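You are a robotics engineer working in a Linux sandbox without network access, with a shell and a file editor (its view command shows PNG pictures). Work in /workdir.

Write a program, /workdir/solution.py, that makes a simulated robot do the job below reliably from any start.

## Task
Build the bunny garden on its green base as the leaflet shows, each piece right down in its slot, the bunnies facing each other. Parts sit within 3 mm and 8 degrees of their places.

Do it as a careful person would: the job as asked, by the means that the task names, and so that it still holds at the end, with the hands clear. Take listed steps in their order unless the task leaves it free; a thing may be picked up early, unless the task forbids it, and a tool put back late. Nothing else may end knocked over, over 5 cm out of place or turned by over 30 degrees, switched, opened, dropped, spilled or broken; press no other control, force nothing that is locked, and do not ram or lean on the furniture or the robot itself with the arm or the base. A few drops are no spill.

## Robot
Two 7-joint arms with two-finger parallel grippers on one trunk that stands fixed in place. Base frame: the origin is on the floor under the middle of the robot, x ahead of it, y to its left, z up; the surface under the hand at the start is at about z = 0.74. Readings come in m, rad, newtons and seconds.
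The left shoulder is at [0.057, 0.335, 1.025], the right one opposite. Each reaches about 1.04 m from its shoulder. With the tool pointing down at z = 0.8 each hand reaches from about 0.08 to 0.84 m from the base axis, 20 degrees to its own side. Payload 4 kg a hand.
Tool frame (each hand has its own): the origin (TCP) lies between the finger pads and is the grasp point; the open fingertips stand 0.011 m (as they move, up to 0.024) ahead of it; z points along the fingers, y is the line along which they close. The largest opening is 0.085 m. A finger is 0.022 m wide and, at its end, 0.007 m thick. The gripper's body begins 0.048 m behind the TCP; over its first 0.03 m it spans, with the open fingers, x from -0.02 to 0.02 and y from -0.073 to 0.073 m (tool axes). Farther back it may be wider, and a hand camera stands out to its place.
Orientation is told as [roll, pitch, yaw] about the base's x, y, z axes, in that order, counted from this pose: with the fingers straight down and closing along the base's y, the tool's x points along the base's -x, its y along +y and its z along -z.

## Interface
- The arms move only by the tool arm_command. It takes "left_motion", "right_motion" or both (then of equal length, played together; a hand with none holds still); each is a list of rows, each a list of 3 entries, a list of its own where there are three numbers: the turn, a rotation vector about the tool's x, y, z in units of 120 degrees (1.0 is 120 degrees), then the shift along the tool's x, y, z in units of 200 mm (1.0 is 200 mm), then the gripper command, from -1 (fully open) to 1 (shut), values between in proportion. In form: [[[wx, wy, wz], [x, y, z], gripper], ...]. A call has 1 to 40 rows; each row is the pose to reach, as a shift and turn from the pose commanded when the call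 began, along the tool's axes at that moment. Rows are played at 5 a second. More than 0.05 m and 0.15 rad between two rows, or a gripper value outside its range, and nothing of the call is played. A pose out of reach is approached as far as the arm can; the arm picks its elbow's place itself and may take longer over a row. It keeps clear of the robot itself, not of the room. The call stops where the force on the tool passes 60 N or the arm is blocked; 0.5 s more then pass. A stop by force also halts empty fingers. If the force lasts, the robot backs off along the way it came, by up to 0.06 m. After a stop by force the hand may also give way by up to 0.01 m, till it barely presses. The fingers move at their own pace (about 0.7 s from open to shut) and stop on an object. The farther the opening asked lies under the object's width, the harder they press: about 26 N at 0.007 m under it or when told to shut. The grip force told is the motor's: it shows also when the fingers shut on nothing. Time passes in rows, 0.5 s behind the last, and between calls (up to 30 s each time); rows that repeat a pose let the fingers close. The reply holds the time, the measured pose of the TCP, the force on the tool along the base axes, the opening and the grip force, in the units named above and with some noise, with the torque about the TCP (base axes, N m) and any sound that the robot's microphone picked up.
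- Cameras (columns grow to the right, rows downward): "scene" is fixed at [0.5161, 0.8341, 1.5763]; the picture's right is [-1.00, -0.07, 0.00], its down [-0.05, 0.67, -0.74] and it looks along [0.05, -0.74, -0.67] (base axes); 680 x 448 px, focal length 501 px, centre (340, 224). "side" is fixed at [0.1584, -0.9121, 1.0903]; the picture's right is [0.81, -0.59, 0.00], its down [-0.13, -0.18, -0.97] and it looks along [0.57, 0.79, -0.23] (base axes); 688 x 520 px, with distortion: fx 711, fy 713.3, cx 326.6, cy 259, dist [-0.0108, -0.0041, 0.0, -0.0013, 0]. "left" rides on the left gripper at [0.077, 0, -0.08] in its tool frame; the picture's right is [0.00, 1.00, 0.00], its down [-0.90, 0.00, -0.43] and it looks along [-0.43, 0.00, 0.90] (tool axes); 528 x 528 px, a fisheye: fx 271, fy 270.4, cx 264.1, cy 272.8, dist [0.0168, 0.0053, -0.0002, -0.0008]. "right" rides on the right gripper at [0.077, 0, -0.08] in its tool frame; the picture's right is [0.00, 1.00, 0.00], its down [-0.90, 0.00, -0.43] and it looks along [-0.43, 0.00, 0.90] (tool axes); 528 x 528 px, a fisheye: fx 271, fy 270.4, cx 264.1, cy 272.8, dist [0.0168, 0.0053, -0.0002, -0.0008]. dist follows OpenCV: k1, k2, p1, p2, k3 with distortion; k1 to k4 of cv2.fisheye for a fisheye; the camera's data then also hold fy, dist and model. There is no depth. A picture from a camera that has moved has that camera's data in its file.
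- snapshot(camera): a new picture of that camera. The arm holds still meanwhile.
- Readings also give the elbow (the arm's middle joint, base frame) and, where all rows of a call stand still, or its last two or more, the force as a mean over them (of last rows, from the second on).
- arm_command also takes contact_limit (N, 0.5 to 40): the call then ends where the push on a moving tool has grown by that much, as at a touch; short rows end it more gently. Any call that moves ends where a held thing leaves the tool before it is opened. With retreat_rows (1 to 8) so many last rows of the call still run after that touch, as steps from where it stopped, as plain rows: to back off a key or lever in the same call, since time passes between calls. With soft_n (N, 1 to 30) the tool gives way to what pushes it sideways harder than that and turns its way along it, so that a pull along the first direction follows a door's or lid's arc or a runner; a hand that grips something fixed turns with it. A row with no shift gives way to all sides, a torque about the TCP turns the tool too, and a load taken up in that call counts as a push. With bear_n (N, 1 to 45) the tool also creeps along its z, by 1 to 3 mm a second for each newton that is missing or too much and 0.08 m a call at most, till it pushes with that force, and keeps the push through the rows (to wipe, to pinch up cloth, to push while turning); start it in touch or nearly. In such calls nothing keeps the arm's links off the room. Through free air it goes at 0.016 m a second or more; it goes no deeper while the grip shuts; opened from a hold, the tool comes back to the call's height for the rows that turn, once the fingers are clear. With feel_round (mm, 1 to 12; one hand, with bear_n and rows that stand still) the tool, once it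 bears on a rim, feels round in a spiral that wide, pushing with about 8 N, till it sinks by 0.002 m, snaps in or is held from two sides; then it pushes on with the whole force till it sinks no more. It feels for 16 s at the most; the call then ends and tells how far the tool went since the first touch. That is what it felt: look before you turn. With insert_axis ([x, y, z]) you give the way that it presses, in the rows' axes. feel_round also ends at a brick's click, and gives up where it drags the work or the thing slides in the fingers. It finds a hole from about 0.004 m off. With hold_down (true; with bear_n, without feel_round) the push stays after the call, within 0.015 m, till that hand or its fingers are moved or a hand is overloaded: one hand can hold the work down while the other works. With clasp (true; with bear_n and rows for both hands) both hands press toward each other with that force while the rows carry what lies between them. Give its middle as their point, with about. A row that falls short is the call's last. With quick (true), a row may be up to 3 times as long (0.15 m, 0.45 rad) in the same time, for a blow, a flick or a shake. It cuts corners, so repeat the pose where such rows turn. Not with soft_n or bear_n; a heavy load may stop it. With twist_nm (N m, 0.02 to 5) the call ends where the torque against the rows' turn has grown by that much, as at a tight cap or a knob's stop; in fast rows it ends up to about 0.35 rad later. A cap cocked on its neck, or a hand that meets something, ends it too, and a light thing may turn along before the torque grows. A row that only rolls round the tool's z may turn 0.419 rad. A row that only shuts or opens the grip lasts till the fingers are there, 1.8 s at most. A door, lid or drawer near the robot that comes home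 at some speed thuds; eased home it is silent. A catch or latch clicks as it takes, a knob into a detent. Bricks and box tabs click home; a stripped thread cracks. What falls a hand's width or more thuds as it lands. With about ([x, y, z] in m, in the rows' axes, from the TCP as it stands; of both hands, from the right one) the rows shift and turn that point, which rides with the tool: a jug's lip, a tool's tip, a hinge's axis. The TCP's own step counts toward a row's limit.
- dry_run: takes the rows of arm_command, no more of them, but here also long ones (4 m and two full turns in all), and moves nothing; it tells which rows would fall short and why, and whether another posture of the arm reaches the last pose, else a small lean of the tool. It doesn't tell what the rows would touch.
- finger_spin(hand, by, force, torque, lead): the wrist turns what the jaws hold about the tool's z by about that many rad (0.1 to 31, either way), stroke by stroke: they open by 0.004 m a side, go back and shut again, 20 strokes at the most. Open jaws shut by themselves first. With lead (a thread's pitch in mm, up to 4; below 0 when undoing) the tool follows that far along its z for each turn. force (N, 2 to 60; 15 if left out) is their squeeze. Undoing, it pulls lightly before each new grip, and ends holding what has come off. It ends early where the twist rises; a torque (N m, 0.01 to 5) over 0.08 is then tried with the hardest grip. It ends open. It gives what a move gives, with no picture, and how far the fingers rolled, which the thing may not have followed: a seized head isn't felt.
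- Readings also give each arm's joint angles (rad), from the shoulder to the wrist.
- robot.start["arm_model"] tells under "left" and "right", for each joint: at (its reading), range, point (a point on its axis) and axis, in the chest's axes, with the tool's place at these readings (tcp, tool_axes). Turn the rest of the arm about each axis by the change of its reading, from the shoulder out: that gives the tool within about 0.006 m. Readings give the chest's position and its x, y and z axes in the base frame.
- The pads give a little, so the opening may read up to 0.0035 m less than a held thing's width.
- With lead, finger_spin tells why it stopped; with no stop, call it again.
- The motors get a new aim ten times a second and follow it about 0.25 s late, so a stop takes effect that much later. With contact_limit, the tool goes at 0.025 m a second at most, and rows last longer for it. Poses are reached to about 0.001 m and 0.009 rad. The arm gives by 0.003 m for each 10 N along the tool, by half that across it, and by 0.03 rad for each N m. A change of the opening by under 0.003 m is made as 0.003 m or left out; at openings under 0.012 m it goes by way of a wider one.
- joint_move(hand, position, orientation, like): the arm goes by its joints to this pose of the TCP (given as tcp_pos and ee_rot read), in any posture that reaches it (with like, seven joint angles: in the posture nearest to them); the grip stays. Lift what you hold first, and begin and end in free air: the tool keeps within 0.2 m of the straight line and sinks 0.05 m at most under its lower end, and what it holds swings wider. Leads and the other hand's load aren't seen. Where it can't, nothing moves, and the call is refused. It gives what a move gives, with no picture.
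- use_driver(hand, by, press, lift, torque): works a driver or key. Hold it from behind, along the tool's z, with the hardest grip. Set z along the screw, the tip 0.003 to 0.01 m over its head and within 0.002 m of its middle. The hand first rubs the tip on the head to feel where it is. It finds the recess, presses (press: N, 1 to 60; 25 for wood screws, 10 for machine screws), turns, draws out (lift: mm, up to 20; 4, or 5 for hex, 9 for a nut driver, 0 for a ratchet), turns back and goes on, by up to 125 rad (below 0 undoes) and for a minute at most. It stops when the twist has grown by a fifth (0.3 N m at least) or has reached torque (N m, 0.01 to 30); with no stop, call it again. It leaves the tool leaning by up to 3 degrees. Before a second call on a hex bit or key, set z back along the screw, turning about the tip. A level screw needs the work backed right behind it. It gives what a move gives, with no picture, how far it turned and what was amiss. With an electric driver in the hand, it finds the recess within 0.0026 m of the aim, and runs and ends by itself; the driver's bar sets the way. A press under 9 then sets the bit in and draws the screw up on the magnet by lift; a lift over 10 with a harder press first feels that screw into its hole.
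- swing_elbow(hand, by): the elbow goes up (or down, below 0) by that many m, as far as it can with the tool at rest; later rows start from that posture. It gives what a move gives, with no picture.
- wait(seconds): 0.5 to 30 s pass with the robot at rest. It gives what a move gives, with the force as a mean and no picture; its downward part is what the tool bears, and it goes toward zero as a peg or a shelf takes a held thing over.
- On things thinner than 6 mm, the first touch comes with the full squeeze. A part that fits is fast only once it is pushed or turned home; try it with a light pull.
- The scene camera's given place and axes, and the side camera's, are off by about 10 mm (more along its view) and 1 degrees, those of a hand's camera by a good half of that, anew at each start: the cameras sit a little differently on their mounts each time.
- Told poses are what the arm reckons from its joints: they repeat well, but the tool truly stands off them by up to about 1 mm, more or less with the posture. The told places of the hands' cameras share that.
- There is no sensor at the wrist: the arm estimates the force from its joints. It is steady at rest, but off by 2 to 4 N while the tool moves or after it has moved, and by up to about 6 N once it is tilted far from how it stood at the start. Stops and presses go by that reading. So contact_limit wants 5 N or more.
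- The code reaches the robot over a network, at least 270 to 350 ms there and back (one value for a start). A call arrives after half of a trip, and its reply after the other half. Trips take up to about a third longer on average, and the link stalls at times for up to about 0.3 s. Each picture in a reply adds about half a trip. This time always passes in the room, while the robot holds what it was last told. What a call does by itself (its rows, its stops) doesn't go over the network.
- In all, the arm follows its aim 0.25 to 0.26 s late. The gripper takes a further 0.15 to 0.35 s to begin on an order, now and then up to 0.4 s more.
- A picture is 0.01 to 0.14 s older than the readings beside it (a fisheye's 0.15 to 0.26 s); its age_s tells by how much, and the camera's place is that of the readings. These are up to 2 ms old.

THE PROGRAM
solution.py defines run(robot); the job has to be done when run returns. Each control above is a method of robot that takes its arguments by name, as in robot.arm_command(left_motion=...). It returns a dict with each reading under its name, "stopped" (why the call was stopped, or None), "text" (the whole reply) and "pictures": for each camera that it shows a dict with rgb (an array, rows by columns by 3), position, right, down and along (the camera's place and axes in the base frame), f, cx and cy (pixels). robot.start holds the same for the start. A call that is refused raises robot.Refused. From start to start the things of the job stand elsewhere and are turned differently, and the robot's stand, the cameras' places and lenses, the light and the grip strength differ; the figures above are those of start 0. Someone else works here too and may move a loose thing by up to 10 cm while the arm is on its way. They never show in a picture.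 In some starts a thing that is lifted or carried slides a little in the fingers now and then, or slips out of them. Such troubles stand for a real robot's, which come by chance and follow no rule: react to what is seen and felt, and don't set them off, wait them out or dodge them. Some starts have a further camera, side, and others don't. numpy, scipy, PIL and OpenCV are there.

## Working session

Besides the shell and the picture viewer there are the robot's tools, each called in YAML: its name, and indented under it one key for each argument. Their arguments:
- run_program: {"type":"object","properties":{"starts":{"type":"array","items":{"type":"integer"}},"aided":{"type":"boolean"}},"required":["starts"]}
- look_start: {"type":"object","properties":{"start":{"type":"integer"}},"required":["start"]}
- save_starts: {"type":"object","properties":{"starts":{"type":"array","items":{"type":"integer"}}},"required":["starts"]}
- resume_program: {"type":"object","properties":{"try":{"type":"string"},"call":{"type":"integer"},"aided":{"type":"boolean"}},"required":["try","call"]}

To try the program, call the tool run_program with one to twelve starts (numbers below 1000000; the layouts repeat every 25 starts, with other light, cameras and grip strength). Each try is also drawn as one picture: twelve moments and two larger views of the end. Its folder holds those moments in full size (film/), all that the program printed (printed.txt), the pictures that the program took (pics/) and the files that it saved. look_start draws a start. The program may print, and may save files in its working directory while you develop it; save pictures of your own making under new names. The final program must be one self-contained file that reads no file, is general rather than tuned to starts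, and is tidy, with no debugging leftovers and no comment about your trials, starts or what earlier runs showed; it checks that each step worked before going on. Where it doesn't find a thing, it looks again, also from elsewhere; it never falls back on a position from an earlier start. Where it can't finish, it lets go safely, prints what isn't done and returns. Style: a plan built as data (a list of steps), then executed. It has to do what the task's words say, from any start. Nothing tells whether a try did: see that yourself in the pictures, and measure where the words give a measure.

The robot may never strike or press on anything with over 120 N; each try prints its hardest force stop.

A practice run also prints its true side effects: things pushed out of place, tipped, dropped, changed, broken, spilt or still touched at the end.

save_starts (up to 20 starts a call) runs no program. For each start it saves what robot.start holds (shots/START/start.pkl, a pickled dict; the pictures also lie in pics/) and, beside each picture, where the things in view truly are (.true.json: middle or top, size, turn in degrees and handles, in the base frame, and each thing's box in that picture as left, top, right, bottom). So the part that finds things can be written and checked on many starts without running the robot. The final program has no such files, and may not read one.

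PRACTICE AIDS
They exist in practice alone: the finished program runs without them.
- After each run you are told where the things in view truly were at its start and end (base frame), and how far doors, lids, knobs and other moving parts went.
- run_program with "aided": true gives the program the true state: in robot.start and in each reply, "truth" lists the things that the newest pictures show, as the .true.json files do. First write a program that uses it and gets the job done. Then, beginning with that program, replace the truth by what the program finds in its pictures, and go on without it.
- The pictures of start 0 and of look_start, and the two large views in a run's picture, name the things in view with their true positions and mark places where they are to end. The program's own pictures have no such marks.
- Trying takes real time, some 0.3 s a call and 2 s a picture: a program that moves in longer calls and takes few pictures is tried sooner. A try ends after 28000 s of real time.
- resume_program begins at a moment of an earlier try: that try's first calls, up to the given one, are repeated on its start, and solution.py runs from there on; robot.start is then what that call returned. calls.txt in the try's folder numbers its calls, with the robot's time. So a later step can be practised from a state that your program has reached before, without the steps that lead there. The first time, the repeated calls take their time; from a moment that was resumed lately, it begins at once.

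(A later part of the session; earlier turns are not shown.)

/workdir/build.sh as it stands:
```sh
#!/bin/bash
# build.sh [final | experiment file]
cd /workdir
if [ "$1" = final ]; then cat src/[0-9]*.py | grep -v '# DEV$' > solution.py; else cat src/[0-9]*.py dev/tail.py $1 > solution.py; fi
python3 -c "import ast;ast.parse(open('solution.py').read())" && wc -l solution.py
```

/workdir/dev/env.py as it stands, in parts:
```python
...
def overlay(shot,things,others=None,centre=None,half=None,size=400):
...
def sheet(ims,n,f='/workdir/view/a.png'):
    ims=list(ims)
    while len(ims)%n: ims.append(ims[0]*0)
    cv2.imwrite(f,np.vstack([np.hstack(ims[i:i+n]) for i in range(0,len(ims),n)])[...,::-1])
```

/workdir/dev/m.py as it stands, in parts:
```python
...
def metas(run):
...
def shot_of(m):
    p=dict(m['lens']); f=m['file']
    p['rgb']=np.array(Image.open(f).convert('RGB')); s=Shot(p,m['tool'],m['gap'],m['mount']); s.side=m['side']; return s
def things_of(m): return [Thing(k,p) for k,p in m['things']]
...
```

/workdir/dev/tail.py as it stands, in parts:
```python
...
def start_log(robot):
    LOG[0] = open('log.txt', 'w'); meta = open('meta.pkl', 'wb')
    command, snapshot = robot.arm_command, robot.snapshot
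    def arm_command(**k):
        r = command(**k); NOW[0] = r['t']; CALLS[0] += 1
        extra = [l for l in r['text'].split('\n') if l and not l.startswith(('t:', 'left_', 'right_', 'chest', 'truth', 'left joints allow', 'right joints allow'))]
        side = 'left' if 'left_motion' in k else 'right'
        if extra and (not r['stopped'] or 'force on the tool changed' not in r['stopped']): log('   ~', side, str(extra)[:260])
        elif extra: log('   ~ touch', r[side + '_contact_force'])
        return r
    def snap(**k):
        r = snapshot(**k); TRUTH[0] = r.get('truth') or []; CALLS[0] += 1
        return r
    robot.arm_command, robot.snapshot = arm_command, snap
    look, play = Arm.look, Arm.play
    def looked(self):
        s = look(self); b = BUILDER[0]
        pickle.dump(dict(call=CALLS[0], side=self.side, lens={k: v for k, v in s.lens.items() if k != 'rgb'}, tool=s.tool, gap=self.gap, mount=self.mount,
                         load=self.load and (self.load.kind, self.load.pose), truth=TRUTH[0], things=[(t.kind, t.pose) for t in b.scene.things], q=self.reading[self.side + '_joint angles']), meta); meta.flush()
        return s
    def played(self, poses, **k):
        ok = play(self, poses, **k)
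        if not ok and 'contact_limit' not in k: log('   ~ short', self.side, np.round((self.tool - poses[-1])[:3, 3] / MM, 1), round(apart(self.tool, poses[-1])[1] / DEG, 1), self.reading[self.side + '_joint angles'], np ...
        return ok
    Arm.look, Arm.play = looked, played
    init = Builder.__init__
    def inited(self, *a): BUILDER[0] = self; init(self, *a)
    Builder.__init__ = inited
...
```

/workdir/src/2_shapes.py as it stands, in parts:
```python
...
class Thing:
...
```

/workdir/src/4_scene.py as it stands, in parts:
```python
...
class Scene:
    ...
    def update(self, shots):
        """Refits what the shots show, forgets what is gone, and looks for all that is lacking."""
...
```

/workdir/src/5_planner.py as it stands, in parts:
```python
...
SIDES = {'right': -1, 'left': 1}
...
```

resume_program:
  try: "012_start9"
  call: 79
  aided: true

```text
start 9: the program crashed; ended at 220 s after 0 calls; force stops 0; side effects: none; picture: runs/013_start9/film.png
truly, at the start (base frame, m): garden base middle [0.68, 0.066, 0.75], turned -90.0 degrees; picket fence middle [0.575, 0.399, 0.771], turned -87.0 degrees; picket fence middle [0.619, 0.401, 0.771], turned -87.0 degrees; picket fence middle [0.663, 0.403, 0.771], turned -87.0 degrees; picket fence middle [0.707, 0.406, 0.771], turned -87.0 degrees; hutch door wall middle [0.582, 0.265, 0.782], turned -87.0 degrees; hutch window wall middle [0.625, 0.267, 0.782], turned -87.0 degrees; hutch roof middle [0.756, -0.288, 0.771], turned -5.0 degrees; green tree half middle [0.669, 0.269, 0.799], turned -87.0 degrees; pink tree half middle [0.713, 0.271, 0.799], turned -87.0 degrees; wooden carrot middle [0.683, -0.333, 0.769], turned -90.0 degrees; wooden carrot middle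 [0.548, -0.094, 0.769], turned -84.0 degrees; wooden carrot middle [0.682, -0.415, 0.769], turned -2.0 degrees; wooden carrot middle [0.753, -0.085, 0.769], turned 173.0 degrees; black garden bunny middle [0.653, -0.116, 0.775], turned 162.0 degrees; beige garden bunny middle [0.754, -0.148, 0.775], turned -31.0 degrees
truly, at the end (base frame, m): garden base middle [0.68, 0.066, 0.75], turned -90.0 degrees; picket fence middle [0.575, 0.399, 0.771], turned -87.0 degrees; picket fence middle [0.619, 0.401, 0.771], turned -87.0 degrees; picket fence middle [0.663, 0.403, 0.771], turned -87.0 degrees; picket fence middle [0.707, 0.406, 0.771], turned -87.0 degrees; hutch door wall middle [0.681, 0.124, 0.79], turned -89.0 degrees; hutch window wall middle [0.744, 0.105, 0.763], turned -129.0 degrees; hutch roof middle [0.756, -0.288, 0.771], turned -5.0 degrees; green tree half middle [0.67, 0.269, 0.799], turned -87.0 degrees; pink tree half middle [0.714, 0.271, 0.799], turned -87.0 degrees; wooden carrot middle [0.683, -0.333, 0.769], turned -90.0 degrees; wooden carrot middle [0.548, -0.094, 0.769], turned -84.0 degrees; wooden carrot middle [0.682, -0.415, 0.769], turned -2.0 degrees; wooden carrot middle [0.753, -0.085, 0.769], turned 173.0 degrees; black garden bunny middle [0.653, -0.116, 0.775], turned 162.0 degrees; beige garden bunny middle [0.754, -0.148, 0.775], turned -31.0 degrees
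Traceback (most recent call last):
  File "solution.py", line 2160, in run
    builder = Builder(robot, make_plan())
  File "solution.py", line 2200, in inited
    def inited(self, *a): BUILDER[0] = self; init(self, *a)
                                             ~~~~^^^^^^^^^^
  File "solution.py", line 1719, in __init__
    self.plan, self.arms = plan, {side: Arm(robot, side) for side in SIDES}
                                        ~~~^^^^^^^^^^^^^
  File "solution.py", line 1562, in __init__
    self.tool_in_camera = inverse(told_camera(robot.start['pictures'][side])) @ self.tool
                                              ~~~~~~~~~~~~~~~~~~~~~~~^^^^^^
KeyError: 'right'
```

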